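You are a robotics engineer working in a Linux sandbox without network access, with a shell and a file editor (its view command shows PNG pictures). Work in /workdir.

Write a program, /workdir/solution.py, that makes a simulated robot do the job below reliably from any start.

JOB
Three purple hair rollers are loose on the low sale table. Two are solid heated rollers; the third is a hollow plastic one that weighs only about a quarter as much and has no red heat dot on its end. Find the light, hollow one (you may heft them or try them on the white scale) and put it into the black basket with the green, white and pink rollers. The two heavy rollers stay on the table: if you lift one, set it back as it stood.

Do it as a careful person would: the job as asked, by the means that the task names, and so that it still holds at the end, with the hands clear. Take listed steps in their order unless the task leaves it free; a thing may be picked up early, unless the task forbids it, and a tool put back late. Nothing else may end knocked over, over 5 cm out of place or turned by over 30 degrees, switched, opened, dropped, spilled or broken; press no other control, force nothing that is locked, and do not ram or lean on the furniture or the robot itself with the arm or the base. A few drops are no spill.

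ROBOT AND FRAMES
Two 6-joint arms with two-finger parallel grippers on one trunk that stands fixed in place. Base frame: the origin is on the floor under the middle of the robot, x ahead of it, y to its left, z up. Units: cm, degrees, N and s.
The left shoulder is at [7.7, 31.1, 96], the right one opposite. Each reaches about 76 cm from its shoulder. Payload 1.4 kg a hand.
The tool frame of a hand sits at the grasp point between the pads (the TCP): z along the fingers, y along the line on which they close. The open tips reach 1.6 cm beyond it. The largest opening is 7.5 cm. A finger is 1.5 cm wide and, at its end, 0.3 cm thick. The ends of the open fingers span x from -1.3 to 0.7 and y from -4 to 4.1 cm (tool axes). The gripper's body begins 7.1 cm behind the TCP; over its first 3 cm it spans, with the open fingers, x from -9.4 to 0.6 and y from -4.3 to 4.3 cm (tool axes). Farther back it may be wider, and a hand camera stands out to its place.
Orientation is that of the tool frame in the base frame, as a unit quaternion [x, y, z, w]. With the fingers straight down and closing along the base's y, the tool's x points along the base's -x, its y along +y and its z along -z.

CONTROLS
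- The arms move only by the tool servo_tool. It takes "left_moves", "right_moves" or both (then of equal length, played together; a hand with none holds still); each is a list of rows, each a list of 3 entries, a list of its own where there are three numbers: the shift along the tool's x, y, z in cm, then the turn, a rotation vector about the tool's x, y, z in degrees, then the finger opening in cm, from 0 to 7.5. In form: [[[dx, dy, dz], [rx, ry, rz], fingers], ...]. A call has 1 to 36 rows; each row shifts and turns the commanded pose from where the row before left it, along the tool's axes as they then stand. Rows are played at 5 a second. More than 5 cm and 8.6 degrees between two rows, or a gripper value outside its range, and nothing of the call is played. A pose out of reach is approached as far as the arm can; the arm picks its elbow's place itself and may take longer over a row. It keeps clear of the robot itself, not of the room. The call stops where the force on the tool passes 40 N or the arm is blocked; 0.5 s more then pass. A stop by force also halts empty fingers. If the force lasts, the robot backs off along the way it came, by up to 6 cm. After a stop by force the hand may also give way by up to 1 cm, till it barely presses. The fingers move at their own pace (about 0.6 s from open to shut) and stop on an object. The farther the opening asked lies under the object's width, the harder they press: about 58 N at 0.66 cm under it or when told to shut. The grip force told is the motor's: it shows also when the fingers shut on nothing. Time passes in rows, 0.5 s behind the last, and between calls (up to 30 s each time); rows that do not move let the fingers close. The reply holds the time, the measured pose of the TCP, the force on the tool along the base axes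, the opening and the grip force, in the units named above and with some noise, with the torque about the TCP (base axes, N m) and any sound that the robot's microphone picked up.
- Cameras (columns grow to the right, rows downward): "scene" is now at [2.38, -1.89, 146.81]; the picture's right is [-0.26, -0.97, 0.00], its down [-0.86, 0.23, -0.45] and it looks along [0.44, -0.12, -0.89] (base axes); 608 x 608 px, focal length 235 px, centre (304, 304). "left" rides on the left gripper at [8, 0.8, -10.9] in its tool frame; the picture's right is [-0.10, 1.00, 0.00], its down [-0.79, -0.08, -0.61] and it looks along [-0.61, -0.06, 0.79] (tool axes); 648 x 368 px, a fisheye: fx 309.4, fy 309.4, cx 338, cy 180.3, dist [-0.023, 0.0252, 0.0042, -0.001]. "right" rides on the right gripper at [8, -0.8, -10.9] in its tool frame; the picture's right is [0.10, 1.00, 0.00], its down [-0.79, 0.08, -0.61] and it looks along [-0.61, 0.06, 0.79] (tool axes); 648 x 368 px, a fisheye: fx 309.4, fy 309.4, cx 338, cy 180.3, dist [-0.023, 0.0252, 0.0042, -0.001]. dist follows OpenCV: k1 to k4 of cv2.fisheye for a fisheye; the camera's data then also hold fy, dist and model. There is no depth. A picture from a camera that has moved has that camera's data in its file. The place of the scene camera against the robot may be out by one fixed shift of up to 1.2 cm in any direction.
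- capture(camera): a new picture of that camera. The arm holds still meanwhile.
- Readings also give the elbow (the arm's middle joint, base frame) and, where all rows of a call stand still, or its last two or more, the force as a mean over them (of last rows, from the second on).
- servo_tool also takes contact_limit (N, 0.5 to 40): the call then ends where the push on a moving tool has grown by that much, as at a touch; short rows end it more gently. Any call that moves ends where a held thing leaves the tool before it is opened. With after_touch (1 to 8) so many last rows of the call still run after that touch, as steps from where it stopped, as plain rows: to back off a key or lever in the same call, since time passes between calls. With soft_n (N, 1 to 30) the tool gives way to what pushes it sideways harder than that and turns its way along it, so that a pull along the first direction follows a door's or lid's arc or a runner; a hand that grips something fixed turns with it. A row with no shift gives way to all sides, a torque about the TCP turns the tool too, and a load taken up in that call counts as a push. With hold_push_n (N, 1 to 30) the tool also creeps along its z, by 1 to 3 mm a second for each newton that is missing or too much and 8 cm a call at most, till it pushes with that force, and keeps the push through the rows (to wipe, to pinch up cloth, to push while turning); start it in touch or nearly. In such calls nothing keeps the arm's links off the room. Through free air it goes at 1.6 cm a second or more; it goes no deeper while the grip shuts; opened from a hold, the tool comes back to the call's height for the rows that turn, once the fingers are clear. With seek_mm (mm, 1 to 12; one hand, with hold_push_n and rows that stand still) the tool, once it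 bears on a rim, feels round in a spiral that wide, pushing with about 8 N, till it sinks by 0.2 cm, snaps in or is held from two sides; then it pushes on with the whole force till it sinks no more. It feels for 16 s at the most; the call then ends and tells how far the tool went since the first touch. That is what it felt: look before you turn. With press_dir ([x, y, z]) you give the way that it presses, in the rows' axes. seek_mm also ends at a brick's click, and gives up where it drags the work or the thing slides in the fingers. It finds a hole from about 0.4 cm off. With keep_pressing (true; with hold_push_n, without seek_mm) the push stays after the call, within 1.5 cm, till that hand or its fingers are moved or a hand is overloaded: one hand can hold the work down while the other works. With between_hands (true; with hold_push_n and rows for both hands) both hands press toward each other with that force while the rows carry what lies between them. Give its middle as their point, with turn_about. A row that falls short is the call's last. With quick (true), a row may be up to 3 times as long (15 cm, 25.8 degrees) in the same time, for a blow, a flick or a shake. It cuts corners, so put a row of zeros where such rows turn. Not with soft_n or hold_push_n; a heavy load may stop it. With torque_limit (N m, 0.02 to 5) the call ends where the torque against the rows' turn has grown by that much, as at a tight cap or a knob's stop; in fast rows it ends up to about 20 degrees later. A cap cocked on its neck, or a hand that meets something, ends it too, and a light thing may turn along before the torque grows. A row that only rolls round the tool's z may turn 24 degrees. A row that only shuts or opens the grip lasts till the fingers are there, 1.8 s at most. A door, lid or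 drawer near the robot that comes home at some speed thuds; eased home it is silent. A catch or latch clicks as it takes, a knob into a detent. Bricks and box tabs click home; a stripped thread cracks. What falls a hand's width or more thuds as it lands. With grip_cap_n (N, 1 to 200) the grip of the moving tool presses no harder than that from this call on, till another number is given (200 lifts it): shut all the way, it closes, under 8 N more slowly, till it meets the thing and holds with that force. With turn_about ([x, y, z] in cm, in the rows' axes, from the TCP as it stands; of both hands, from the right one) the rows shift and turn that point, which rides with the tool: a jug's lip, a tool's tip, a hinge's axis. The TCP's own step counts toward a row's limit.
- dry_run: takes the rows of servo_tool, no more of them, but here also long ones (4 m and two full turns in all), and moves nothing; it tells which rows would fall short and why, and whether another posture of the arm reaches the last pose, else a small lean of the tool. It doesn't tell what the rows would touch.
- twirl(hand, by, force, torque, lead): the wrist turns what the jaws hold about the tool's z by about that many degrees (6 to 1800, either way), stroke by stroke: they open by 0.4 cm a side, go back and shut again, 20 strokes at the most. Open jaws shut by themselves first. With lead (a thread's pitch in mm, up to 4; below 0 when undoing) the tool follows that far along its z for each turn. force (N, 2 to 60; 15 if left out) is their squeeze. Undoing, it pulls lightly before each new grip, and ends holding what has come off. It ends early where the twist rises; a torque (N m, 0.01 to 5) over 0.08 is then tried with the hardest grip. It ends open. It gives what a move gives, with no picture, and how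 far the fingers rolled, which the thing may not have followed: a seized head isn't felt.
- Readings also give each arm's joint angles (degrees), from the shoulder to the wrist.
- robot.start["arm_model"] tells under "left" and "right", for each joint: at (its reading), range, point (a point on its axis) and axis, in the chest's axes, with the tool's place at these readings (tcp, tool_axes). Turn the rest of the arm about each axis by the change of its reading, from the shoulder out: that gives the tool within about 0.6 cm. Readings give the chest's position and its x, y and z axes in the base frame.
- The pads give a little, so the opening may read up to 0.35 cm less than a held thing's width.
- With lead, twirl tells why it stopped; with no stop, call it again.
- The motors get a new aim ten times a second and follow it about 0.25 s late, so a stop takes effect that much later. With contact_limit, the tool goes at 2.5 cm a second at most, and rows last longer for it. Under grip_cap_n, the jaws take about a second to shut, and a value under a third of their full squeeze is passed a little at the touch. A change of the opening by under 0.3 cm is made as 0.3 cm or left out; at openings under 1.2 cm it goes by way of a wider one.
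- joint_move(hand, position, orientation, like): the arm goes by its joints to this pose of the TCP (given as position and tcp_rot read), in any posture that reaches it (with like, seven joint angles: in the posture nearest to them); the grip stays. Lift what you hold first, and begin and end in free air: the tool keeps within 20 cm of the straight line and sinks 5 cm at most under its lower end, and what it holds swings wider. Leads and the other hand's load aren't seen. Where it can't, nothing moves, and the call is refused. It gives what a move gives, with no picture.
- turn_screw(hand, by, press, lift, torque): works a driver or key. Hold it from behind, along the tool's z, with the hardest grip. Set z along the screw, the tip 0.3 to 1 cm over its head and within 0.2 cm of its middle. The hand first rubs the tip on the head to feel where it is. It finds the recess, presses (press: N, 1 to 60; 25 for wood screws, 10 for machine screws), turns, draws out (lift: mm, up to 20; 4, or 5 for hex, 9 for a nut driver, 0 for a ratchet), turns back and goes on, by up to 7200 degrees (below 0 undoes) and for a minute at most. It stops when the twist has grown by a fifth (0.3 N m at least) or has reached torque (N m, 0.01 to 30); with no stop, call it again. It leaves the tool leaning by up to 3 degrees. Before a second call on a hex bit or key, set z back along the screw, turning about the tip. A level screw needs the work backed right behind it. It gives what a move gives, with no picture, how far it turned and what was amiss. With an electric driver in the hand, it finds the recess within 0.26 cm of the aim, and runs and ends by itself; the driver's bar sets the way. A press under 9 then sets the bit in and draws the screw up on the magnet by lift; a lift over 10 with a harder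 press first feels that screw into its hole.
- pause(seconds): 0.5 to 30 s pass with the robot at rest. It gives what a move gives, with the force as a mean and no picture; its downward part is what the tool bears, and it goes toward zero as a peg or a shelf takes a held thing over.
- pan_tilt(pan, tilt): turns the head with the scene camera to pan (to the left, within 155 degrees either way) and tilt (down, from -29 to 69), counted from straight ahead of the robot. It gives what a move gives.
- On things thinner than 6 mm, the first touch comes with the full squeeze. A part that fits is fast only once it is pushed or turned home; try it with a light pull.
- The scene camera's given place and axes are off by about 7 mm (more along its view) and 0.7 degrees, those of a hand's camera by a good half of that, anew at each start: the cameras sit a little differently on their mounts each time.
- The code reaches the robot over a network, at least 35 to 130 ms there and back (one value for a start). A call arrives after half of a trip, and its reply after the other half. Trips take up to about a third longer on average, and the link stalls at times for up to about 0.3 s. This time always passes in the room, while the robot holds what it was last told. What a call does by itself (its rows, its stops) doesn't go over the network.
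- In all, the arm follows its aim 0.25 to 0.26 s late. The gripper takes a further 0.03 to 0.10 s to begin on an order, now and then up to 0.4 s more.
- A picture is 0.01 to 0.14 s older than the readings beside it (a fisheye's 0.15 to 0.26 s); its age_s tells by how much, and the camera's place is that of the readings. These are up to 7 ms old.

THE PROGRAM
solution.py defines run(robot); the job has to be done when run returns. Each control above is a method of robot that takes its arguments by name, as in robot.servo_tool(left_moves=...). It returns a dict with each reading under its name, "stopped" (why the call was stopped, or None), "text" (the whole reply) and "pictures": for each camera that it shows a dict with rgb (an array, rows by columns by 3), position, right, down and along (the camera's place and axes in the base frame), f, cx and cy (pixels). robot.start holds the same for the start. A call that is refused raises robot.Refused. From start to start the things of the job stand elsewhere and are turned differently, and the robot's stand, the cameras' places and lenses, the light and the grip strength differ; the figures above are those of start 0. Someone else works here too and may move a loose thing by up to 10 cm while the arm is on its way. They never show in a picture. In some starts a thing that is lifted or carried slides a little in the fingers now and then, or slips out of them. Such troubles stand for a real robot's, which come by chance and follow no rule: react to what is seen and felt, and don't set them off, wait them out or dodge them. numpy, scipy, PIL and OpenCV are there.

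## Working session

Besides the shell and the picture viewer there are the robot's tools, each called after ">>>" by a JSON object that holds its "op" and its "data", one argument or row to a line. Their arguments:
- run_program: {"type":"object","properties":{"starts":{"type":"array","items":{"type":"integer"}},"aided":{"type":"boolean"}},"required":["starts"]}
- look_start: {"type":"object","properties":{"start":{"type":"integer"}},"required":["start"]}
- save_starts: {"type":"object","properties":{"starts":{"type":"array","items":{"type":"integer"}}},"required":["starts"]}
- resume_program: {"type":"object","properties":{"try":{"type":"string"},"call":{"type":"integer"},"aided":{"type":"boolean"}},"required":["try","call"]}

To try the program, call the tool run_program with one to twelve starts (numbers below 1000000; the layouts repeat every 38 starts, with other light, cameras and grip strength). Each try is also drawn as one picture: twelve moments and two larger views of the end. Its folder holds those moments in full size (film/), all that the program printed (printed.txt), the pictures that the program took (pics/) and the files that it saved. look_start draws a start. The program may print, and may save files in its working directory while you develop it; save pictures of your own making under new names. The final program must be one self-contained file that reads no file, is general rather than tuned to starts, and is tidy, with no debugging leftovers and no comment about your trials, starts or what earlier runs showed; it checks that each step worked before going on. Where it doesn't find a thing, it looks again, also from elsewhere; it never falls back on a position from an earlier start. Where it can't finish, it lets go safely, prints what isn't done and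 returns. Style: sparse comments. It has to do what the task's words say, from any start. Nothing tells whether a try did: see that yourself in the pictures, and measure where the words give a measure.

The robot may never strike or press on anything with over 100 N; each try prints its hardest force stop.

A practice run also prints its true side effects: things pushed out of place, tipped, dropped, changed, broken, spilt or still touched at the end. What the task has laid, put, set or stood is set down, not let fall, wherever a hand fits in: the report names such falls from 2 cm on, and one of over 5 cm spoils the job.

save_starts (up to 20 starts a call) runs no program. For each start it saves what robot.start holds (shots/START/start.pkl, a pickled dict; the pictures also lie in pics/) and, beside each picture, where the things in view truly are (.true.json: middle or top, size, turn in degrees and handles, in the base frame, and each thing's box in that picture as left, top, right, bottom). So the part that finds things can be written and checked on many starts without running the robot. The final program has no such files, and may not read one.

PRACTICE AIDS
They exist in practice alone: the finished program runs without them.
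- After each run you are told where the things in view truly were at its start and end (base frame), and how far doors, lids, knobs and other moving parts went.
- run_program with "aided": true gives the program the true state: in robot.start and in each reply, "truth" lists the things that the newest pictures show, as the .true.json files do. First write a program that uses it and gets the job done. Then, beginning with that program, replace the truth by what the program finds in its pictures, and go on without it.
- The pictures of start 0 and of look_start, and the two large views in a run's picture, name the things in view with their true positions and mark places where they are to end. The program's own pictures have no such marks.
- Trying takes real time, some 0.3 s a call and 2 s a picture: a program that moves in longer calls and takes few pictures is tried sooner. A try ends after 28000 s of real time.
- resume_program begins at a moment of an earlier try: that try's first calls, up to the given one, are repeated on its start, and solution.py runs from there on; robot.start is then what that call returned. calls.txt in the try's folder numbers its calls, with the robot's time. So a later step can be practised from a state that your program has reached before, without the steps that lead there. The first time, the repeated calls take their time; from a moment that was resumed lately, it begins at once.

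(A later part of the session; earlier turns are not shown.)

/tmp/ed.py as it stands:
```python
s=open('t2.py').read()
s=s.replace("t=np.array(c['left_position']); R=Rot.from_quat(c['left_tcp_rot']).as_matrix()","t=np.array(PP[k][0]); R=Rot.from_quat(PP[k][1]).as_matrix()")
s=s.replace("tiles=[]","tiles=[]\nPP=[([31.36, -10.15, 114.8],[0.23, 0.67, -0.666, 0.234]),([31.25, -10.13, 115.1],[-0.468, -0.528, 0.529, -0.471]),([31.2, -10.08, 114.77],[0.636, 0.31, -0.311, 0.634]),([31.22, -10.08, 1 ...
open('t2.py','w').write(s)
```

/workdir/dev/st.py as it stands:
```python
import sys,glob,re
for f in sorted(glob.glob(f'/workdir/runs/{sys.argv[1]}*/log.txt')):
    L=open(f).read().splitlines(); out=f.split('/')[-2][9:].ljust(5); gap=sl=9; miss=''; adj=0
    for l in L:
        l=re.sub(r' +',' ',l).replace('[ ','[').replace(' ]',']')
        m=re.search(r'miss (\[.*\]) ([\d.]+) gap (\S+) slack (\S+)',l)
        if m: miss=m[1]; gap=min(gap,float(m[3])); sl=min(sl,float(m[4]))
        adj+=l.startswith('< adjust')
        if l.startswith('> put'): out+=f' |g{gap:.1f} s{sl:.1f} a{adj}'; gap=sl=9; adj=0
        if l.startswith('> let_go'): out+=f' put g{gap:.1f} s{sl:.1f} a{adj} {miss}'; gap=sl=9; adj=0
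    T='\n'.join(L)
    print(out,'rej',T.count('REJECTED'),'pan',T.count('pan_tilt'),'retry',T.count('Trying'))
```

```bash
cd /workdir/dev; for r in 92 91; do echo == $r; grep -h "lost \[\|PRINT\|< plan\|< place\|presence" ../runs/026_start$r/log.txt | sed -E 's/ +/ /g' | cut -c1-140; done; grep -B7 "PRINT Trying" ../runs/026_start92/log.txt | sed -E 's/ +/ /g' | cut -c1-140; python st.py 026 | tail -14
```

```text
== 92
< plan 5.9s left cost 1.66 grip [ 1.54 0. 1.43 47. 0. ] heading -45 op 7.5
 presence hollow absent
#12 see left 0.1s err [ 0.95 -0.26 -0.22 2.21 0.68 0.37] lost ['hollow']
PRINT Trying again: not where it was: hollow
< plan 4.7s left cost 3.33 grip [ 2.31 0. 1.39 59. 0. ] heading -69 op 5.800000000000001
PRINT Trying again: not where it was: hollow
< plan 4.7s left cost 3.29 grip [ 2.31 0. 1.39 59. 0. ] heading -69 op 5.800000000000001
PRINT Trying again: not where it was: hollow
< plan 4.6s left cost 3.31 grip [ 2.31 0. 1.39 59. 0. ] heading -69 op 5.800000000000001
< place 0.4s [ 2.67 -1.55 -12.3 0. 0. ] cost 1.11
PRINT Done: the hollow roller is in the basket.
PRINT calls 104 pictures 68 t 149.5
== 91
< plan 7.5s right cost 1.11 grip [ 0.39 0. 0.81 26. 0. ] heading -2 op 5.800000000000001
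 presence hollow absent
#12 see right 0.1s err [ 1.09 -0.14 -0.4 3.22 -2.91 4.76] lost ['hollow']
PRINT Trying again: not where it was: hollow
< plan 5.3s left cost 2.75 grip [ 2.04 -0. 2.23 62. 0. ] heading -66 op 7.5
< place 0.3s [ -2.19 19.76 -32.25 0. 0. ] cost 1.09
< plan 6.6s right cost 0.61 grip [ 0.39 0. 0.81 26. 0. ] heading 0 op 7.5
< place 0.4s [ 2.5 -0.03 -0.9 0. 0. ] cost 0.40
PRINT Done: the hollow roller is in the basket.
PRINT calls 109 pictures 72 t 157.3
#9 see scene 0.1s err [-0.07 -0.31 0.67 -0.35 -0.18 0.04] lost hollow [62.08 12.77 73.2 ]
#10 idle right err [-0.38 -0.11 0.08 -1.61 -1.95 3.85] ok hollow [62.08 12.78 73.2 ]
 fit hollow 17/17
#11 t=25.4 left 10 rows -> [60.01, 14.52, 79.62] op 7.5 gf 0.0 F [-2.7, 1.2, 0.7] 
 miss [0.03 0.01 0.06] 0.4 gap 3.05 slack 6.27
 presence hollow absent
#12 see left 0.1s err [ 0.95 -0.26 -0.22 2.21 0.68 0.37] lost ['hollow']
PRINT Trying again: not where it was: hollow
--
 miss [-0.03 0.09 0.05] 0.3 gap 2.68 slack 2.38
 fit hollow 30/30
#24 see left 0.1s err [ 1.17 -0.37 -0.37 2.1 0.22 0.57] lost hollow [67.52 5.89 73.2 ]
 fit hollow 8/8
#25 see scene 0.1s err [ 0.17 -0.43 0.99 -0.58 -0.2 0. ] lost hollow [67.49 5.9 73.2 ]
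#26 idle right err [-0.65 -0.08 0.12 -1.75 -2. 4.02] ok hollow [67.49 5.9 73.2 ]
 fit hollow 0/0
PRINT Trying again: not where it was: hollow
--
 miss [ 0.05 -0.01 0.08] 0.2 gap 2.60 slack 2.44
 fit hollow 30/30
#38 see left 0.1s err [ 1.2 -0.38 -0.41 2.16 0.09 0.6 ] lost hollow [67.56 5.9 73.2 ]
 fit hollow 9/9
#39 see scene 0.1s err [ 0.29 -0.51 1.15 -0.69 -0.21 -0.04] lost hollow [67.55 5.92 73.2 ]
#40 idle right err [-0.77 -0.08 0.12 -1.83 -1.99 4.08] ok hollow [67.55 5.92 73.2 ]
 fit hollow 0/0
PRINT Trying again: not where it was: hollow
100   |g1.7 s1.9 a0 put g0.8 s3.8 a0 [-0.1 0.05 0.09] rej 0 pan 0 retry 0
101   |g2.4 s2.1 a0 put g2.4 s3.2 a0 [0.12 0.01 0.15] |g1.7 s0.8 a1 put g1.2 s5.5 a0 [0.13 0.06 0.28] rej 0 pan 0 retry 0
105   |g3.0 s2.1 a0 put g1.1 s0.6 a0 [0.07 -0.07 0.03] rej 0 pan 0 retry 1
90    |g1.9 s1.5 a0 put g2.4 s4.0 a0 [-0.01 -0.12 -0.01] |g3.0 s2.5 a0 put g1.3 s2.7 a0 [0.02 0.04 0.08] rej 0 pan 0 retry 0
91    |g1.8 s1.9 a0 put g1.2 s4.1 a0 [0.14 -0.14 0.28] |g2.2 s1.8 a0 put g1.2 s4.5 a0 [-0.09 0.04 0.05] rej 0 pan 0 retry 1
92    |g0.5 s0.9 a0 put g0.6 s3.2 a1 [0.2 -0.13 0.17] rej 0 pan 0 retry 3
93    |g1.5 s0.6 a0 put g1.9 s5.4 a0 [0.1 -0.15 0.16] |g1.7 s1.7 a0 put g1.0 s2.4 a1 [0.15 -0.07 0.16] rej 0 pan 0 retry 0
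94    |g2.8 s2.1 a0 put g0.6 s1.0 a2 [0.01 -0.18 0.05] rej 0 pan 0 retry 0
95    |g2.9 s2.0 a0 put g0.9 s0.8 a1 [-0.01 0.06 -0.13] rej 0 pan 0 retry 1
96    |g2.7 s2.1 a0 put g0.8 s0.8 a0 [0.03 -0.16 0.18] rej 0 pan 0 retry 0
98    |g2.6 s1.9 a2 put g1.1 s2.0 a0 [-0.14 0. 0.2] rej 0 pan 0 retry 1
99    |g2.0 s2.1 a0 put g0.1 s3.0 a1 [-0.15 -0.03 -0.11] rej 0 pan 0 retry 1
```

```bash
cd /workdir/dev; wc main.py; cat ed.py mk.sh; sed -n 1,420p main.py
```

```text
 1449  8014 67961 main.py
s=open('/workdir/dev/main.py').read()
def rep(a,b,n=1):
    global s
    assert s.count(a)==n,(s.count(a),a)
    s=s.replace(a,b)
def between(a,b,new):
    global s
    i=s.index(a); j=s.index(b,i); s=s[:i]+new+s[j:]
def save(): open('/workdir/dev/main.py','w').write(s)
#!/bin/bash
cat /workdir/dev/main.py /workdir/dev/wrap.py > /workdir/solution.py
"""Put the hollow purple hair roller, the one without a red dot, into the black basket.

The cameras track the rollers, the basket and the hands' pose errors together. Grips and
paths are chosen for clearance; when no single grip serves both the pick and the basket,
the roller is stood on a free part of the table and taken again from there.
Units: cm, degrees, N.
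"""
import copy
from collections import Counter, namedtuple

import cv2
import numpy as np
from scipy.ndimage import gaussian_filter1d, map_coordinates
from scipy.spatial import cKDTree
from scipy.spatial.transform import Rotation

Shape = namedtuple("Shape", "flange barrel half")
Thing = namedtuple("Thing", "name colour shape centre axis")
Pick = namedtuple("Pick", "cost hand grip heading opening firm")

UP = np.array([0.0, 0.0, 1.0])
SIDE = {"left": 1, "right": -1}
OTHER = {"left": "right", "right": "left"}
TABLE = 70.0
HOLLOW = Shape(2.1, 1.9, 3.2)
HEATED = Shape(1.9, 1.5, 3.0)
ROLLERS = {"hollow": HOLLOW, "heated1": HEATED, "heated2": HEATED}

BASKET_HALF = np.array([13.65, 10.15])
BASKET_TAPER = 0.215
BASKET_WALL = 0.8
BASKET_FLOOR = TABLE + 0.3
RIM = TABLE + 10.0
STOCK = [(colour, along, across)
         for colour, along in (("green", -7.95), ("white", -2.65), ("pink", 7.95))
         for across in (-3.5, 3.5)]
FREE_ROW = 2.65

UPPER_ARM, FOREARM, FOREARM_BEND, WRIST_LINK = 26.4, 25.22, np.radians(13.78), 7.4
WRIST_TO_TCP = np.array([4.45, 0.0, 16.6])
JOINT_RANGE = np.array([[-110, -30, 2, -88, -88, -118], [110, 118, 175, 88, 88, 118]])
JOINT_PLAY = np.radians([0.2, 0.8, 0.3, 0.3, 0.3, 0.3])
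OPEN = 7.5
SLACK = 1.6
GRIP_FORCE, PINCH_FORCE = 20.0, 3.5
HAND_CAMERA = np.array([8.0, 0.0, -10.9])
FINGERTIP = np.array([0.0, 0.0, 1.6])
LEAST_GAP = -0.2
UNREACHABLE = 50.0
CLEAR_DOT = 0.04
ROUNDS = 12


class Retry(Exception):
    """A step went wrong in a way that a new look and a new plan may mend."""


class GiveUp(Exception):
    """The job cannot be finished."""


# Geometry

def dot(a, b):
    return (a * b).sum(-1)


def unit(v):
    return v / np.maximum(np.linalg.norm(v, axis=-1, keepdims=True), 1e-9)


def vector(*parts):
    return np.stack(np.broadcast_arrays(*parts), -1).astype(float)


def level(angle):
    return vector(np.cos(np.radians(angle)), np.sin(np.radians(angle)), 0)


def bearing(v):
    return np.degrees(np.arctan2(v[..., 1], v[..., 0]))


def turn(rotvec):
    rotvec = np.array(rotvec, float)
    matrices = Rotation.from_rotvec(rotvec.reshape(-1, 3), degrees=True).as_matrix()
    return matrices.reshape(rotvec.shape + (3,))


def turn_between(a, b):
    return Rotation.from_matrix(a.swapaxes(-1, -2) @ b).as_rotvec(degrees=True)


def apply(matrix, v):
    return (matrix @ v[..., None])[..., 0]


def tool_axes(heading, tilt):
    """Fingers leaning from straight down toward `heading`, closing level."""
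    heading, tilt = np.broadcast_arrays(heading, np.radians(tilt))
    z = level(heading) * np.sin(tilt)[..., None] - UP * np.cos(tilt)[..., None]
    y = level(heading + 90)
    return np.stack([np.cross(y, z), y, z], -1)


def raised(p, rot, lift, slant=0.0):
    """A pose higher up and `slant` times as far back, leaning more to stay in reach."""
    back = rot[..., 2] * [1, 1, 0]
    return p + lift * (UP - slant * back), rot @ turn([0, -0.55 * lift * (1 - slant), 0])


def corner_distance(a, b):
    return np.hypot(np.maximum(a, 0), np.maximum(b, 0)) + np.minimum(np.maximum(a, b), 0)


def disc(radius):
    return cv2.getStructuringElement(cv2.MORPH_ELLIPSE, (2 * radius + 1, 2 * radius + 1))


def minimise(cost, low, high, rows, tries):
    """Independent random searches, one per row; `cost` takes rows x tries x parameters."""
    rng = np.random.default_rng(0)
    low, high = np.array(low, float), np.array(high, float)
    index = np.arange(rows)
    x = rng.uniform(low, high, (rows, tries, low.shape[-1]))
    for spread in (0.25, 0.12, 0.06, 0.03, 0.015, 0):
        costs = cost(x)
        best = x[index, costs.argmin(1)]
        x = np.clip(best[:, None] + spread * (high - low) * rng.normal(size=x.shape), low, high)
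        x[:, 0] = best
    return best, costs.min(1)


def improved(cost, x, span):
    """`x`, or else a clearly cheaper choice within `span` of it."""
    def with_change(y):
        return cost(y) + 0.1 * (((y - x) / np.maximum(span, 1e-9)) ** 2).sum(-1)

    best, costs = minimise(with_change, x - span, x + span, 1, 120)
    return best[0] if costs[0] < cost(x[None, None])[0, 0] - 0.1 else x


# The arms

def arm_base(hand):
    return np.array([6.0, 30.0 * SIDE[hand], 96.0])


def joints_for(hand, p, rot):
    """Joint angles (radians; swing, three pitches, yaw, roll) and the reach left over."""
    wrist = p - rot @ WRIST_TO_TCP - arm_base(hand)
    out, across = level(bearing(wrist)), level(bearing(wrist) + 90)
    x, z = rot[..., 0], rot[..., 2]
    pitch = np.arctan2(dot(z, out), z[..., 2]) % (2 * np.pi)
    ahead = dot(wrist, out) - 2 - WRIST_LINK * np.sin(pitch)
    above = wrist[..., 2] - WRIST_LINK * np.cos(pitch)
    span = np.hypot(ahead, above)
    bend = np.arccos(np.clip((span ** 2 - UPPER_ARM ** 2 - FOREARM ** 2)
                             / (2 * UPPER_ARM * FOREARM), -1, 1))
    shoulder = np.arctan2(ahead, above) - np.arctan2(FOREARM * np.sin(bend),
                                                     UPPER_ARM + FOREARM * np.cos(bend))
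    elbow = bend + FOREARM_BEND
    x0 = out * np.cos(pitch)[..., None] - UP * np.sin(pitch)[..., None]
    joints = vector(np.radians(bearing(wrist)), shoulder, elbow, pitch - shoulder - elbow,
                    np.arcsin(np.clip(dot(z, across), -1, 1)),
                    np.arctan2(dot(x, np.cross(z, x0)), dot(x, x0)))
    return joints, UPPER_ARM + FOREARM - span


def links_for(hand, joints):
    """Shoulder, elbow and wrist points, and the tool's pose."""
    swing, shoulder, elbow, pitch, yaw, roll = np.moveaxis(joints[..., None], -2, 0)
    out, across = level(np.degrees(swing[..., 0])), level(np.degrees(swing[..., 0]) + 90)

    def link(angle):
        return out * np.sin(angle) + UP * np.cos(angle)

    last = shoulder + elbow + pitch
    points = np.cumsum([arm_base(hand) + 2 * out, UPPER_ARM * link(shoulder),
                        FOREARM * link(shoulder + elbow - FOREARM_BEND),
                        WRIST_LINK * link(last)], 0)
    z = link(last) * np.cos(yaw) + across * np.sin(yaw)
    x0 = link(last + np.pi / 2)
    x = x0 * np.cos(roll) + np.cross(z, x0) * np.sin(roll)
    rot = np.stack([x, np.cross(z, x), z], -1)
    return points, points[-1] + rot @ WRIST_TO_TCP, rot


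def arm_parts(hand, joints):
    """The arm's links as convex groups of balls (x, y, z, radius)."""
    shoulder, elbow, wrist, yaw = links_for(hand, joints)[0]
    across = level(np.degrees(joints[0]) + 90)
    knee = wrist - 18 * turn(np.degrees(FOREARM_BEND) * across) @ unit(wrist - elbow)
    motor = yaw + 6 * np.cross(unit(yaw - wrist), across)
    sides = [-2.8 * across, 2.8 * across]
    return [np.c_[[shoulder, elbow], [5, 4.5]],
            np.c_[np.vstack([elbow + sides, knee + sides]), [4, 4, 5, 5]],
            np.c_[[knee, wrist], [4.2, 3.8]],
            np.c_[[wrist, yaw, motor], [4.5, 4.5, 4.5]]]


def wrist_offsets(error):
    return np.radians(error) * [0, 0, 0, 1, 1, 1]


def corrected(part, p, rot, error):
    """A read pose as it truly is: shifted, and turned at the wrist joints or, for the head, in place."""
    if part not in SIDE:
        return p + error[..., :3], rot @ turn(error[..., 3:])
    joints = joints_for(part, p, rot)[0]
    _, turned_p, turned_rot = links_for(part, joints + wrist_offsets(error))
    return p + error[..., :3] + turned_p - links_for(part, joints)[1], turned_rot


def inward(hand, p, rot):
    return unit((arm_base(hand) - p + rot @ WRIST_TO_TCP) * [1, 1, 0])


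def finger_points(opening, sign):
    points = []
    for z, back, thick in ((1.5, -0.6, 0.3), (0.4, -1.4, 0.6), (-0.8, -2.4, 1.0), (-2, -3.6, 1.5),
                           (-2.65, 0, 1.85), (-3.3, -5.3, 2.2), (-4.8, -9.3, 3.3), (-6.4, -9.3, 3.3)):
        for x in np.linspace(back, 0.7, int((0.7 - back) / 2.2) + 2):
            layers = (0, 1) if z > -3 else (0, 0.5, 1) if x > 0 else (1,)
            points += [(x, sign * (opening / 2 + k * thick), z, 0) for k in layers]
    return np.array(points)


def hand_parts(hand, opening):
    """The hand as convex groups of balls (x, y, z, radius) in the tool frame."""
    y = 0.8 * SIDE[hand]
    return [finger_points(opening, 1), finger_points(opening, -1),
            np.array([(x, y, -7.6, 1) for x in (-8.4, -4.4, -0.4) for y in (-3.6, -1.2, 1.2, 3.6)]),
            np.array([(-4.45, 0, z, 3) for z in (-10.5, -14, -18)]),
            np.array([(x, y, -12.1, 0.5) for x in np.arange(-1, 7.5, 1.2)] + [(8.7, y, -11.9, 1.5)])]


def held_pose(grip):
    """Centre and axis, in the tool frame, of a roller held as (x, y, z, tilt, skew)."""
    tilt, skew = np.radians(grip[..., 3]), np.radians(grip[..., 4])
    axis = vector(-np.sin(tilt) * np.cos(skew), np.sin(skew), -np.cos(tilt) * np.cos(skew))
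    return grip[..., :3], axis


def by_ends(grip):
    return abs(grip[..., 4]) > 45


def upright(grip):
    return ~by_ends(grip) & (grip[..., 3] <= 80)


def held_width(grip):
    return 2 * np.where(by_ends(grip), HOLLOW.half, HOLLOW.flange)


def release_opening(grip):
    return float(min(held_width(grip).max() + SLACK, OPEN))


def resting_tilt(grip):
    """The tool's tilt at which the held roller stands or lies flat."""
    return grip[..., 3] - 90 * (grip[..., 3] > 80)


def leaning(grip, lean):
    """The same grip with the tool tilted farther."""
    centre = apply(turn(vector(0, lean, 0)), grip[:3])
    return np.concatenate([centre, vector(grip[3] + lean, grip[4])], -1)


def grip_choices(lying):
    """Families of grips on a roller at rest: the grips, their costs, and whether they are firm.

    A pinch with the very tips reaches farthest, but only serves to fetch the roller nearer.
    """
    def family(tilts, below, ahead=0, origin=0, turned=0, skew=0):
        tilts, below, ahead = np.broadcast_arrays(tilts, below, ahead)
        centres = origin + apply(tool_axes(0, tilts).swapaxes(-1, -2), vector(ahead, 0, -below))
        return np.c_[centres, vector(tilts + turned, skew)]

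    def combinations(*values):
        return (a.ravel() for a in np.meshgrid(*values))

    if lying:
        tilts = np.arange(0, 57, 4.0)
        return [(family(tilts, 0.6, turned=90 - skew, skew=skew), 0.002 * tilts, True)
                for skew in (0, 90)]
    tilts, below = combinations(np.arange(-4, 73, 3.0), [0.9, 1.5, 2.1, 2.7])
    firm = family(tilts, below), 0.2 * (below - 0.9) ** 2 + 0.002 * abs(tilts), True
    tilts, below, ahead = combinations(np.arange(35, 73, 3.0), [1.2, 2.1], [-0.4, 0.2, 0.8])
    pinches = family(tilts, below, ahead, FINGERTIP), 0.4 + 0.2 * below + 0.6 * np.exp(ahead), False
    return [firm, pinches]


def roller_points(grip):
    centre, axis = held_pose(grip)
    a = unit(np.cross([1, 0, 0] if by_ends(grip) else [0, 1, 0], axis))
    angle = np.radians(np.arange(0, 360, 30))[:, None]
    ring = HOLLOW.flange * (np.cos(angle) * a + np.sin(angle) * np.cross(axis, a))
    points = np.vstack([centre + k * HOLLOW.half * axis + ring for k in (-1, -0.35, 0.35, 1)])
    return np.c_[points, np.zeros(len(points))]


# Pictures

def sample(image, uv, order=0):
    return map_coordinates(image, [uv[..., 1], uv[..., 0]], order=order, output=np.float32)


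def picture_axes(picture):
    axes = np.array([picture["right"], picture["down"], picture["along"]], float).T
    return Rotation.from_matrix(axes).as_matrix()


class View:
    """One picture, its colour classes, and the frame on which its camera is mounted."""

    def __init__(self, camera, picture, mount):
        self.camera, self.picture, self.mount = camera, picture, mount
        rot = picture_axes(picture) @ mount[1].T
        self.frame = picture["position"] - rot @ mount[0], rot
        rgb = picture["rgb"].astype(np.float32) / 255
        top = rgb.max(2)
        grey = rgb[(top > 0.35) & (top < 0.98) & (np.ptp(rgb, axis=2) < 0.25 * top)]
        if len(grey) > 1000:
            cast = np.median(grey / grey.mean(1, keepdims=True), 0)
            rgb /= np.where(rgb > 0.98, cast.min(), cast)
        self.rgb = cv2.GaussianBlur(rgb, (0, 0), 0.6)
        hue, sat, val = cv2.split(cv2.cvtColor(self.rgb, cv2.COLOR_RGB2HSV))
        reddest = np.where(val < 0.6, 312, 296)
        masks = {"purple": (hue > 240) & (hue < reddest) & (sat > 0.22) & (val > 0.08),
                 "green": (hue > 125) & (hue < 170) & (sat > 0.25) & (val > 0.55),
                 "pink": (hue > 290) & (hue < 345) & (sat > 0.15) & (val > 0.65),
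                 "white": (sat < 0.15) & (val > 0.66),
                 "bright": val > 0.33}
        self.masks = {name: mask.astype(np.float32) for name, mask in masks.items()}
        self.light = self.rgb.mean(2)
        self.purple = (self.rgb[..., 0] + self.rgb[..., 2]) / 2 - self.rgb[..., 1]
        self.clear = np.zeros(hue.shape, np.float32)
        self.clear[3:-3, 3:-3] = 1

    def eye(self, error):
        p, rot = corrected(self.camera, *self.frame, error)
        return p + rot @ self.mount[0], rot @ self.mount[1]

    def project(self, points, eye):
        """Pixels of points (..., n, 3) for an eye, or for one eye per leading index."""
        c = (points - eye[0][..., None, :]) @ eye[1]
        pic = self.picture
        if "dist" in pic:
            r = np.hypot(c[..., 0], c[..., 1]) + 1e-9
            angle = np.arctan2(r, c[..., 2])
            scale = angle * np.polyval([*pic["dist"][::-1], 1], np.minimum(angle, 1.4) ** 2) / r
        else:
            scale = 1 / np.maximum(c[..., 2], 1.0)
        return (c[..., :2] * scale[..., None] * [pic["f"], pic.get("fy", pic["f"])]
                + [pic["cx"] - 0.5, pic["cy"] - 0.5])

    def without(self, groups, eye):
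        """This view less what these convex groups of balls cover."""
        covered = np.zeros(self.clear.shape, np.uint8)
        spokes = unit(np.indices((3, 3, 3)).reshape(3, -1).T - 1.0)
        for balls in groups:
            points = (balls[:, None, :3] + balls[:, None, 3:] * spokes).reshape(-1, 3)
            uv = np.clip(self.project(points, eye), -5000, 5000).astype(np.int32)
            cv2.fillConvexPoly(covered, cv2.convexHull(uv), 1)
        view = copy.copy(self)
        view.clear = self.clear * (cv2.dilate(covered, disc(1)) == 0)
        return view


def probes(thing, eye):
    """Points that should, and points that should not, show a thing's colour."""
    radius, barrel, half = thing.shape
    centre, axis = thing.centre[..., None, :], thing.axis[..., None, :]
    if thing.colour != "purple":
        ring = level(np.arange(0, 360, 60))
        top = centre + half * axis
        return top + np.vstack([[0, 0, 0], 0.7 * radius * ring]), top + (radius + 0.6) * ring
    to_eye = eye[0][..., None, :] - centre
    axis = axis * np.sign(dot(to_eye, axis))[..., None]
    side = unit(np.cross(axis, to_eye))
    near = np.cross(side, axis)
    inner = [(s * half, 0.75 * t * barrel, 0) for s in (-0.9, -0.3, 0.3, 0.9) for t in (-1, 0, 1)]
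    inner += [(s * (half - 0.25), 0.35 * t * radius, -0.7 * s * radius)
              for s in (-1, 1) for t in (-1, 1)]
    outer = [(s * half, t * (radius + 0.5), 0) for s in (-0.8, 0, 0.8) for t in (-1, 1)]
    outer += [(s * (half + 0.4), 0.3 * t * radius, -s * (radius + 0.4))
              for s in (-1, 1) for t in (-1, 1)]
    return [centre + k[:, :1] * axis + k[:, 1:2] * side + k[:, 2:] * near
            for k in (np.array(inner), np.array(outer))]


def overlap(view, thing, eye):
    """About 1 where the picture shows the thing, -1 where it shows bare table."""
    inner, outer = (view.project(points, eye) for points in probes(thing, eye))
    mask = view.masks[thing.colour]
    hit = sample(mask, inner, 1)
    miss = (1 - hit) * (sample(view.masks["bright"], inner) if thing.colour == "purple" else 0.5)
    spill = sample(mask, outer, 1) * sample(view.clear, outer)
    return ((hit - miss) * sample(view.clear, inner)).mean(-1) - 0.7 * spill.mean(-1)


def outline(thing, eye):
    """Points and tangents of a purple roller's silhouette, or of another's top edge."""
    radius, barrel, half = thing.shape
    centre, axis = thing.centre, thing.axis
    height = (eye - centre) @ axis
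    near = unit(eye - centre - height * axis)
    side = np.cross(axis, near)
    distance = max((eye - centre) @ near, 1e-3)
    angle = np.radians(np.arange(7.5, 360, 15))[:, None]
    ring = np.cos(angle) * near + np.sin(angle) * side
    if thing.colour != "purple":
        return centre + half * axis + radius * ring, np.cross(axis, ring)
    points, tangents = [], []
    facing = np.cos(angle[:, 0]) - radius / distance
    for end in (1, -1):
        arc = ring[facing < -0.2 if end * height > half else facing > 0.2]
```

```bash
cd /workdir/dev; sed -n 420,900p main.py
```

```text
        arc = ring[facing < -0.2 if end * height > half else facing > 0.2]
        points.append(centre + end * half * axis + radius * arc)
        tangents.append(np.cross(axis, arc))
    if distance > radius:
        cos = barrel / distance
        for sign in (1, -1):
            line = (centre + barrel * (cos * near + sign * np.sqrt(1 - cos ** 2) * side)
                    + np.linspace(-1, 1, 9)[:, None] * (half - 0.8) * axis)
            for end in (half - 0.2, 0.2 - half):
                rays = line - eye
                crossing = eye + rays * ((end - height) / (rays @ axis + 1e-9))[:, None]
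                line = line[np.linalg.norm(crossing - centre - end * axis, axis=1) > radius]
            points.append(line)
            tangents.append(np.tile(axis, (len(line), 1)))
    return np.vstack(points), np.vstack(tangents)


def find_edges(view, colour, uv, normals, span):
    """Where a colour ends along each outward normal, and whether it clearly does."""
    steps = np.arange(-span - 3, span + 3.1, 0.5)
    lines = uv[:, None] + steps[:, None] * normals[:, None]
    profile = sample(view.purple if colour == "purple" else view.light, lines, 1)
    inside, clear = sample(view.masks[colour], lines), sample(view.clear, lines)
    drop = -2 * gaussian_filter1d(profile, 1.5, axis=1, order=1)
    k = np.arange(6, len(steps) - 6)
    strength = drop[:, k] * inside[:, k - 5] * (1 - inside[:, k + 5]) * clear[:, k - 5] * clear[:, k + 5]
    i, j = np.arange(len(uv)), k[strength.argmax(1)]
    before, peak, after = drop[i, j - 1], drop[i, j], drop[i, j + 1]
    shift = np.clip(0.5 * (before - after) / np.minimum(before - 2 * peak + after, -1e-9), -1, 1)
    return (uv + (steps[j] + 0.5 * shift)[:, None] * normals,
            strength.max(1) > (0.015 if colour == "purple" else 0.03))


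# What is where

class World:
    """A joint estimate of the cameras' pose errors, the basket, the rollers and the grip."""

    SIZES = {"scene": 6, "left": 6, "right": 6, "basket": 3, "grip": 5, **dict.fromkeys(ROLLERS, 3)}

    def __init__(self):
        ends = np.cumsum(list(self.SIZES.values()))
        self.at = {name: slice(end - size, end) for (name, size), end in zip(self.SIZES.items(), ends)}
        self.x = np.zeros(ends[-1])
        self.cov = np.eye(ends[-1])
        self.reset("scene", 0, [0.8] * 3 + [0.6] * 3)
        for hand in SIDE:
            self.reset(hand, 0, [0.8] * 3 + [3] * 3)
        self.known = set()
        self.lying = set()
        self.alarms = {name: Counter() for name in self.SIZES}
        self.holder = None
        self.frames = {}
        self.table = None
        self.rng = np.random.default_rng(0)

    def __getitem__(self, name):
        return self.x[self.at[name]].copy()

    def reset(self, name, value, spread):
        block = self.at[name]
        self.x[block] = value
        self.cov[block] = self.cov[:, block] = 0
        self.loosen(name, spread)

    def loosen(self, name, spread):
        self.cov[self.at[name], self.at[name]] += np.diag(np.square(spread))

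    def variants(self, name, values):
        x = np.tile(self.x, (len(values), 1))
        x[:, self.at[name]] = values
        return x

    def eye(self, view):
        return view.eye(self[view.camera])

    def in_basket_frame(self, along, across, basket=None):
        basket = self["basket"] if basket is None else basket
        along, across = np.asarray(along)[..., None], np.asarray(across)[..., None]
        return basket * [1, 1, 0] + along * level(basket[..., 2]) + across * level(basket[..., 2] + 90)

    def outside_basket(self, points):
        """Level distance to the basket's outer wall, negative within."""
        basket = self["basket"]
        offset = points - basket * [1, 1, 0]
        inset = BASKET_TAPER * np.clip(RIM - points[..., 2], 0, RIM - TABLE)
        return corner_distance(abs(offset @ level(basket[2])) - BASKET_HALF[0] + inset,
                               abs(offset @ level(basket[2] + 90)) - BASKET_HALF[1] + inset)

    def ground(self, points):
        return np.where(self.outside_basket(points * [1, 1, 0]) < 0, BASKET_FLOOR, TABLE)

    def parts(self, name, x=None, lying=None):
        """The rollers that one block of the state stands for."""
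        x = self.x if x is None else x
        value = x[..., self.at[name]]
        up = UP + 0 * value[..., :1]
        if name == "basket":
            return [Thing(name, colour, HOLLOW, self.in_basket_frame(along, across, value)
                          + (BASKET_FLOOR + HOLLOW.half) * UP, up) for colour, along, across in STOCK]
        if name == "grip":
            p, rot = corrected(self.holder, *self.frames[self.holder], x[..., self.at[self.holder]])
            centre, axis = held_pose(value)
            return [Thing(name, "purple", HOLLOW, p + apply(rot, centre), apply(rot, axis))]
        shape = ROLLERS[name]
        lying = name in self.lying if lying is None else lying
        height = self.ground(value) + (shape.flange if lying else shape.half)
        return [Thing(name, "purple", shape, vector(value[..., 0], value[..., 1], height),
                      level(value[..., 2]) if lying else up)]

    def roller(self):
        return self.parts("hollow")[0]

    def distance(self, points, without=(), table=True, solid=False):
        """From points to the nearest obstacle; the basket counts as its walls, or as solid."""
        outside = self.outside_basket(points)
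        wall = np.where(solid, outside, abs(outside + BASKET_WALL / 2) - BASKET_WALL / 2)
        nearest = corner_distance(wall, points[..., 2] - RIM)
        if table:
            nearest = np.minimum(nearest, points[..., 2] - TABLE)
        for name in self.known.difference(without):
            for thing in self.parts(name):
                offset = points - thing.centre
                along = offset @ thing.axis
                radial = np.sqrt(np.maximum(np.einsum("...i,...i", offset, offset) - along ** 2, 0))
                nearest = np.minimum(nearest, corner_distance(radial - thing.shape.flange,
                                                              abs(along) - thing.shape.half))
        return nearest

    def room_at(self, places, name, solid=False):
        """How far places on the table are from everything but the named roller."""
        return self.distance(places * [1, 1, 0] + (TABLE + 2) * UP, (name,), table=False, solid=solid)

    def near_table(self, places):
        return not self.table or cKDTree(self.table[0][:, :2]).query(places[:, :2])[0] < 16

    def in_sight(self, view, thing, points, eye):
        steps = np.arange(0.7, 22, 0.5)
        rays = points[:, None] + steps[:, None] * unit(eye[0] - points)[:, None]
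        before_eye = steps < np.linalg.norm(eye[0] - points, axis=1)[:, None]
        blocked = self.distance(rays, (thing.name,), table=False) < np.minimum(0.1 * steps, 0.6)
        seen = ~(blocked & before_eye).any(1) & (sample(view.clear, view.project(points, eye)) > 0)
        if thing.colour != "purple":
            seen &= unit(eye[0] - points)[:, 2] > 0.25
        return seen

    def absent(self, view, name):
        """Whether the picture shows mostly something else where a thing should be."""
        eye = self.eye(view)
        shares = []
        for thing in self.parts(name):
            points = probes(thing, eye)[0]
            seen, uv = self.in_sight(view, thing, points, eye), view.project(points, eye)
            other = sample(view.masks[thing.colour], uv) == 0
            if thing.colour == "purple":
                other &= sample(view.masks["bright"], uv) > 0
            shares.append([seen.mean(), (seen & other).mean()])
        seen, other = np.mean(shares, 0)
        return other > max(0.35, 0.55 * seen)

    def tally(self, view, names):
        """How many outline points are in sight, and how many of them lie on an edge."""
        counts = np.zeros(2, int)
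        for thing in (thing for name in names for thing in self.parts(name)):
            pixels_per_cm = view.picture["f"] / np.linalg.norm(thing.centre - self.eye(view)[0])
            span = 2 if view.camera == "scene" else int(np.clip(0.2 * pixels_per_cm, 3, 10))
            counts += np.sum(self.trace(view, thing, span)[3:], 1)
        return counts

    def misfits(self, view, name):
        seen, found = self.tally(view, [name])
        return seen >= (20 if name == "basket" else 12) and found < 0.25 * seen

    def strayed(self, view, name):
        """Whether a roller shows clearly better at another place nearby."""
        seen, found = self.tally(view, [name])
        if name not in ROLLERS or found > 0.5 * seen:
            return False
        view, eye = self.hiding(view, self.known - {"basket", name}, 0.3), self.eye(view)
        places = self.grid(self[name], 12, 1.0)
        places = places[(np.linalg.norm((places - self[name])[:, :2], axis=1) > 3)
                        & (self.room_at(places, name, solid=True) > 1.5)]
        there = overlap(view, self.parts(name, self.variants(name, places), False)[0], eye)
        return there.max(initial=0) > max(0.4, overlap(view, self.parts(name)[0], eye) + 0.3)

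    def hiding(self, view, names, margin=0.0):
        """The view less these purple rollers."""
        eye = self.eye(view)
        outlines = [outline(self.parts(name)[0], eye[0])[0] for name in names]
        return view.without([np.c_[points, np.full(len(points), margin)] for points in outlines], eye)

    def unladen(self, view):
        return self.hiding(view, ["grip"], 0.3) if self.holder else view

    def search(self, views, name, values, steps, lying=None):
        """The best of the values for one block, polished within the given steps."""
        for scale in (0.6, 0.3, 0):
            things = self.parts(name, self.variants(name, values), lying)
            scores = sum(overlap(view, thing, self.eye(view)) for view in views for thing in things)
            best = values[scores.argmax()]
            values = best + scale * np.array(steps) * self.rng.normal(size=(200, len(best)))
            values[0] = best
        return best, scores.max() / len(things)

    def found(self, name, value, spread):
        if np.linalg.norm((value - self[name])[:2]) > 1.5:
            self.alarms[name].clear()
        self.reset(name, value, spread)
        self.known.add(name)

    @staticmethod
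    def grid(centre, radius, step, angles=(0,)):
        line = np.arange(-radius, radius + 0.01, step)
        cells = np.stack(np.meshgrid(line, line, angles), -1).reshape(-1, 3)
        return cells[np.hypot(cells[:, 0], cells[:, 1]) <= radius] + centre * [1, 1, 0]

    def find_basket(self, view):
        eye = self.eye(view)
        cells = self.grid(np.array([45.0, 0, 0]), 95, 1.2)
        centres = cells + (BASKET_FLOOR + HOLLOW.half) * UP
        greens = cells[overlap(view, Thing("basket", "green", HOLLOW, centres, UP), eye) > 0.4]
        if not len(greens):
            return False
        yaws = np.arange(0, 360, 6)
        values = np.vstack([(greens[:, None] - along * level(yaws) - across * level(yaws + 90)
                             + yaws[:, None] * UP).reshape(-1, 3) for _, along, across in STOCK[:2]])
        best, score = self.search([view], "basket", values, [1, 1, 5])
        if score < 0.42:
            return False
        self.found("basket", best, [2, 2, 8])
        return True

    def find_roller(self, views, name, centre, radius, better_than=0.45, may_lie=False):
        views = [self.hiding(view, [other for other in self.known - {name, "basket"}
                                    if overlap(view, self.parts(other)[0], self.eye(view)) > 0.15])
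                 for view in views]
        results = []
        for lying in {False, may_lie}:
            values = self.grid(centre, radius, 1.0, np.arange(0, 180, 20) if lying else (0,))
            free = (self.room_at(values, name) > 1) & self.near_table(values)
            if not free.any():
                return False
            best, score = self.search(views, name, values[free], [1, 1, 15 * lying], lying)
            results.append((score - 0.15 * lying, lying, best))
        score, lying, best = max(results, key=lambda result: result[0])
        if score < better_than:
            return False
        self.found(name, best, [2, 2, 20])
        self.lying = self.lying - {name} | ({name} if lying else set())
        return True

    def dot_score(self, view, name):
        """Above 0 for a red dot on a roller's top, below 0 for none; the farther the surer."""
        eye = self.eye(view)
        thing = self.parts(name)[0]
        top = thing.centre + thing.shape.half * UP
        ring = level(np.arange(0, 360, 30))
        points = top + np.vstack([[0, 0, 0], 0.35 * ring, 0.7 * ring, 1.4 * ring])
        ray = eye[0] - top
        if (name in self.lying or unit(ray)[2] < 0.3
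                or not self.in_sight(view, thing, points[:25], eye).all()):
            return 0
        uv = view.project(points, eye)
        red, green, blue = (sample(view.rgb[..., k], uv, 1) for k in range(3))
        if np.mean(blue[25:] > 1.15 * green[25:]) < 0.8:
            return 0
        redness = (red - blue) / (red + blue + 1e-3)
        pixels_per_cm2 = view.picture["f"] ** 2 / dot(ray, ray) * unit(ray)[2]
        return np.sort(redness[:25])[-2] - np.median(redness[25:]) - 0.004 * min(pixels_per_cm2, 15)

    def identify(self, views):
        """Name the roller without a dot the hollow one, if the pictures tell."""
        if not self.known.issuperset(ROLLERS):
            return False
        scores = {name: sum(self.dot_score(view, name) for view in views) for name in ROLLERS}
        plain, second, _ = sorted(ROLLERS, key=scores.get)
        if scores[plain] > min(CLEAR_DOT / 2, scores[second] - CLEAR_DOT):
            return False
        order = sorted(ROLLERS, key=lambda name: name != plain)
        places = [self[old] for old in order]
        for name, place in zip(ROLLERS, places):
            self.reset(name, place, [1, 1, 10])
        self.lying = {name for name, old in zip(ROLLERS, order) if old in self.lying}
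        return True

    def align(self, view):
        """A rough camera error, from where the colours lie in the picture."""
        block, eye = self.at[view.camera], self.eye(view)
        things = [thing for name in sorted(self.known) for thing in self.parts(name)
                  if self.in_sight(view, thing, probes(thing, eye)[0], eye).mean() > 0.4]
        root = np.linalg.cholesky(self.cov[block, block])
        best = np.zeros(6)
        for scale in (1.3, 0.5, 0.25):
            draws = best + scale * self.rng.normal(size=(500, 6))
            draws[0] = best
            eyes = view.eye(self[view.camera] + draws @ root.T)
            fit = sum(overlap(view, thing, eyes) for thing in things)
            best = draws[(fit - 0.02 * dot(draws, draws)).argmax()]
        return self[view.camera] + root @ best

    def measure_grip(self, view):
        """Fit how the roller sits in the fingers, where it may have slid, from that hand's camera."""
        view = self.hiding(view, self.known - {"basket"}, 0.5)
        down = np.r_[-view.frame[1][2] * [1, 0, 1], 0, 0]
        slides = np.arange(-1.2, 1.9, 0.3)
        values = self["grip"] + np.outer(slides, down)
        fits = [self.trace(view, self.parts("grip", x)[0], 4)[4].sum()
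                for x in self.variants("grip", values)]
        best = np.argmax(fits - 3 * abs(slides))
        if fits[best] >= 10:
            self.loosen("grip", [0.15, 0.05, 0.15, 1, 0.5])
            block = self.at["grip"]
            self.cov[block, block] += (0.05 + slides[best] ** 2) * np.outer(down, down)
            self.refine(view, ["grip"], grip=values[best])

    def refine(self, view, names, **start):
        """Fit the outlines of the named things to the picture's edges."""
        block = self.at[view.camera]
        prior, prior_info = self.x.copy(), np.linalg.inv(self.cov)
        for name, value in start.items():
            self.x[self.at[name]] = value
        noise = 1.0 if view.camera == "scene" else 2.0
        for span in (4, 3, 2, 2) if view.camera == "scene" else (12, 8, 5, 3, 3):
            marks = self.edge_marks(view, names, span)
            if not marks:
                self.x = prior
                return
            for _ in range(2):
                nudged = self.x + np.vstack([np.zeros(len(prior)), 0.01 * np.eye(len(prior))])
                eyes = view.eye(nudged[:, block])
                things = {name: self.parts(name, nudged) for name in names}
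                misfit = []
                for name, k, axis, offsets, normals, edges in marks:
                    thing = things[name][k]
                    swing = np.cross(axis, thing.axis)[:, None]
                    points = thing.centre[:, None] + offsets + np.cross(swing, offsets)
                    misfit.append(dot(view.project(points, eyes) - edges, normals))
                misfit = np.hstack(misfit)
                slope = (misfit[1:] - misfit[0]) / 0.01
                weight = 1 / (1 + (3 * misfit[0] / span) ** 2) / noise ** 2
                info = prior_info + (slope * weight) @ slope.T
                gradient = slope @ (weight * misfit[0]) + prior_info @ (self.x - prior)
                self.x -= np.linalg.solve(info, gradient)
        self.cov = np.linalg.inv(info)

    def trace(self, view, thing, span):
        """Outline points, their normals and edges in the picture, and which are seen and found."""
        eye = self.eye(view)
        points, tangents = outline(thing, eye[0])
        uv = view.project(points, eye)
        normals = unit(view.project(points + 0.05 * tangents, eye) - uv)[:, ::-1] * [1, -1]
        normals *= np.sign(dot(normals, uv - uv.mean(0)))[:, None]
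        edges, found = find_edges(view, thing.colour, uv, normals, span)
        seen = self.in_sight(view, thing, points, eye)
        return points, normals, edges, seen, seen & found

    def edge_marks(self, view, names, span):
        marks = []
        for name in names:
            for k, thing in enumerate(self.parts(name)):
                points, normals, edges, _, good = self.trace(view, thing, span)
                if good.sum() >= 6:
                    offsets = points[good] - thing.centre
                    marks.append((name, k, thing.axis, offsets, normals[good], edges[good]))
        return marks

    def fit(self, view):
        """Fit all that is known to a picture; gives the estimate as it was before."""
        for name in self.known:
            self.loosen(name, [0.1, 0.1, 0.3])
        before = self.x.copy(), self.cov.copy()
        self.refine(view, sorted(self.known), **{view.camera: self.align(view)})
        return before

    def missing(self, view, names, watch):
        """Forget and return those things that are not where they were.

        A camera that has twice missed a thing which had not moved is no longer believed.
        """
        def gone(name):
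            tests = [self.absent] + [self.misfits, self.strayed] * (name in watch)
            return self.alarms[name][view.camera] < 2 and any(test(view, name) for test in tests)

        lost = list(filter(gone, sorted(names)))
        for name in lost:
            self.alarms[name][view.camera] += 1
            self.known.remove(name)
        return lost

    def update(self, view, watch=()):
        """Take in a picture, unless things are missing in it; gives their names."""
        rest = self.unladen(view)
        before = self.fit(rest)
        lost = self.missing(rest, self.known, watch)
        if lost:
            self.x, self.cov = before
        elif self.holder not in (None, view.camera):
            self.refine(view, ["grip"])
        return lost

    def agrees(self, view):
        """Take in a picture from a hand that stands by, but only if it fits well."""
        rest = self.unladen(view)
        before = self.fit(rest)
        seen, found = self.tally(rest, self.known)
        if found < max(30, 0.75 * seen):
            self.x, self.cov = before
            return False
        if self.holder not in (None, view.camera):
            self.refine(view, ["grip"])
        return True

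    def take_in(self, scene, *others):
        """The views that fit, less the held roller."""
        self.update(scene, ["basket"])
        if "basket" not in self.known and not self.find_basket(self.unladen(scene)):
            return []
        return [self.unladen(view) for view in (scene, *filter(self.agrees, others))]

    def find_first(self, views):
        self.known.clear()
        if not self.find_basket(views[0]):
            return False
        for name in 2 * list(ROLLERS):
            if not self.find_roller(views[:1], name, self["basket"], 48, 0.35):
                return False
        self.identify(views[:1])
        if not self.identify(self.take_in(*views)):
            return False
        self.take_in(*views)
        self.map_table(views[0])
        return self.known == {"basket", *ROLLERS}

    def find_again(self, views):
        """Find everything anew: near where it was, or else farther off."""
        for name in self.known:
            self.loosen(name, [0.7, 0.7, 3])
        fitting = self.take_in(*views)
        if not fitting:
            return False
        rollers = sorted(name for name in ROLLERS if name != "hollow" or not self.holder)
        for name in rollers:
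            if name == "hollow" and name not in self.known:
                continue
            if not self.find_roller(fitting, name, self[name], 3, 0.35, may_lie=True):
                self.known.discard(name)
        for name in rollers:
            if name not in self.known:
                self.find_roller(fitting, name, self["basket"], 50, may_lie=True)
        self.take_in(*views)
        if self.identify(fitting):
            self.take_in(*views)
        return self.known == {"basket", *rollers}

    def map_table(self, view):
        """Spots on the table top, each with its distance from anything that is not."""
        line = np.arange(-55, 55, 0.5)
        cells = np.stack(np.meshgrid(line, line, [0]), -1)[:, :, 0] + self["basket"] * [1, 1, 0]
        uv = view.project(cells + TABLE * UP, self.eye(view))
        red, green, blue = (sample(view.rgb[..., k], uv, 1) + 0.02 for k in range(3))
        yellow = cv2.GaussianBlur(np.log((red + green) / 2 / blue), (0, 0), 1)
        plain = (sample(view.clear * view.masks["bright"], uv) > 0) & (abs(yellow) < 0.25)

        along, across = np.array([[1, 1, -1, -1], [1, -1, 1, -1]]) * (BASKET_HALF[:, None] - 4)
        corners = self.in_basket_frame(along, across)
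        feet = np.vstack([corners] + [self[name] for name in ROLLERS])
        between = np.zeros(yellow.shape, np.uint8)
        cv2.fillConvexPoly(between, cv2.convexHull(np.int32(2 * (feet - cells[0, 0])[:, :2])), 1)
        between = cv2.dilate(between, disc(3))
        top = between.copy()
        bare = plain & (between > 0) & (self.outside_basket(cells + RIM * UP) > 1)
        far = plain & (cv2.dilate(between, disc(40)) == 0)
        if bare.any() and far.any():
            wood, floor = np.percentile(yellow[bare], 65), np.median(yellow[far])
            if wood - floor > 0.02:
                like = plain & (yellow > wood - 0.4 * (wood - floor)) & (yellow < wood + 0.05)
                like = cv2.morphologyEx(np.uint8(like), cv2.MORPH_OPEN, disc(4))
                _, labels = cv2.connectedComponents(like | between)
                top = np.uint8(labels == labels[between > 0][0])
                top = cv2.morphologyEx(top, cv2.MORPH_CLOSE, disc(8))
        inset = cv2.distanceTransform(top, cv2.DIST_L2, 5)[::5, ::5] / 2
```

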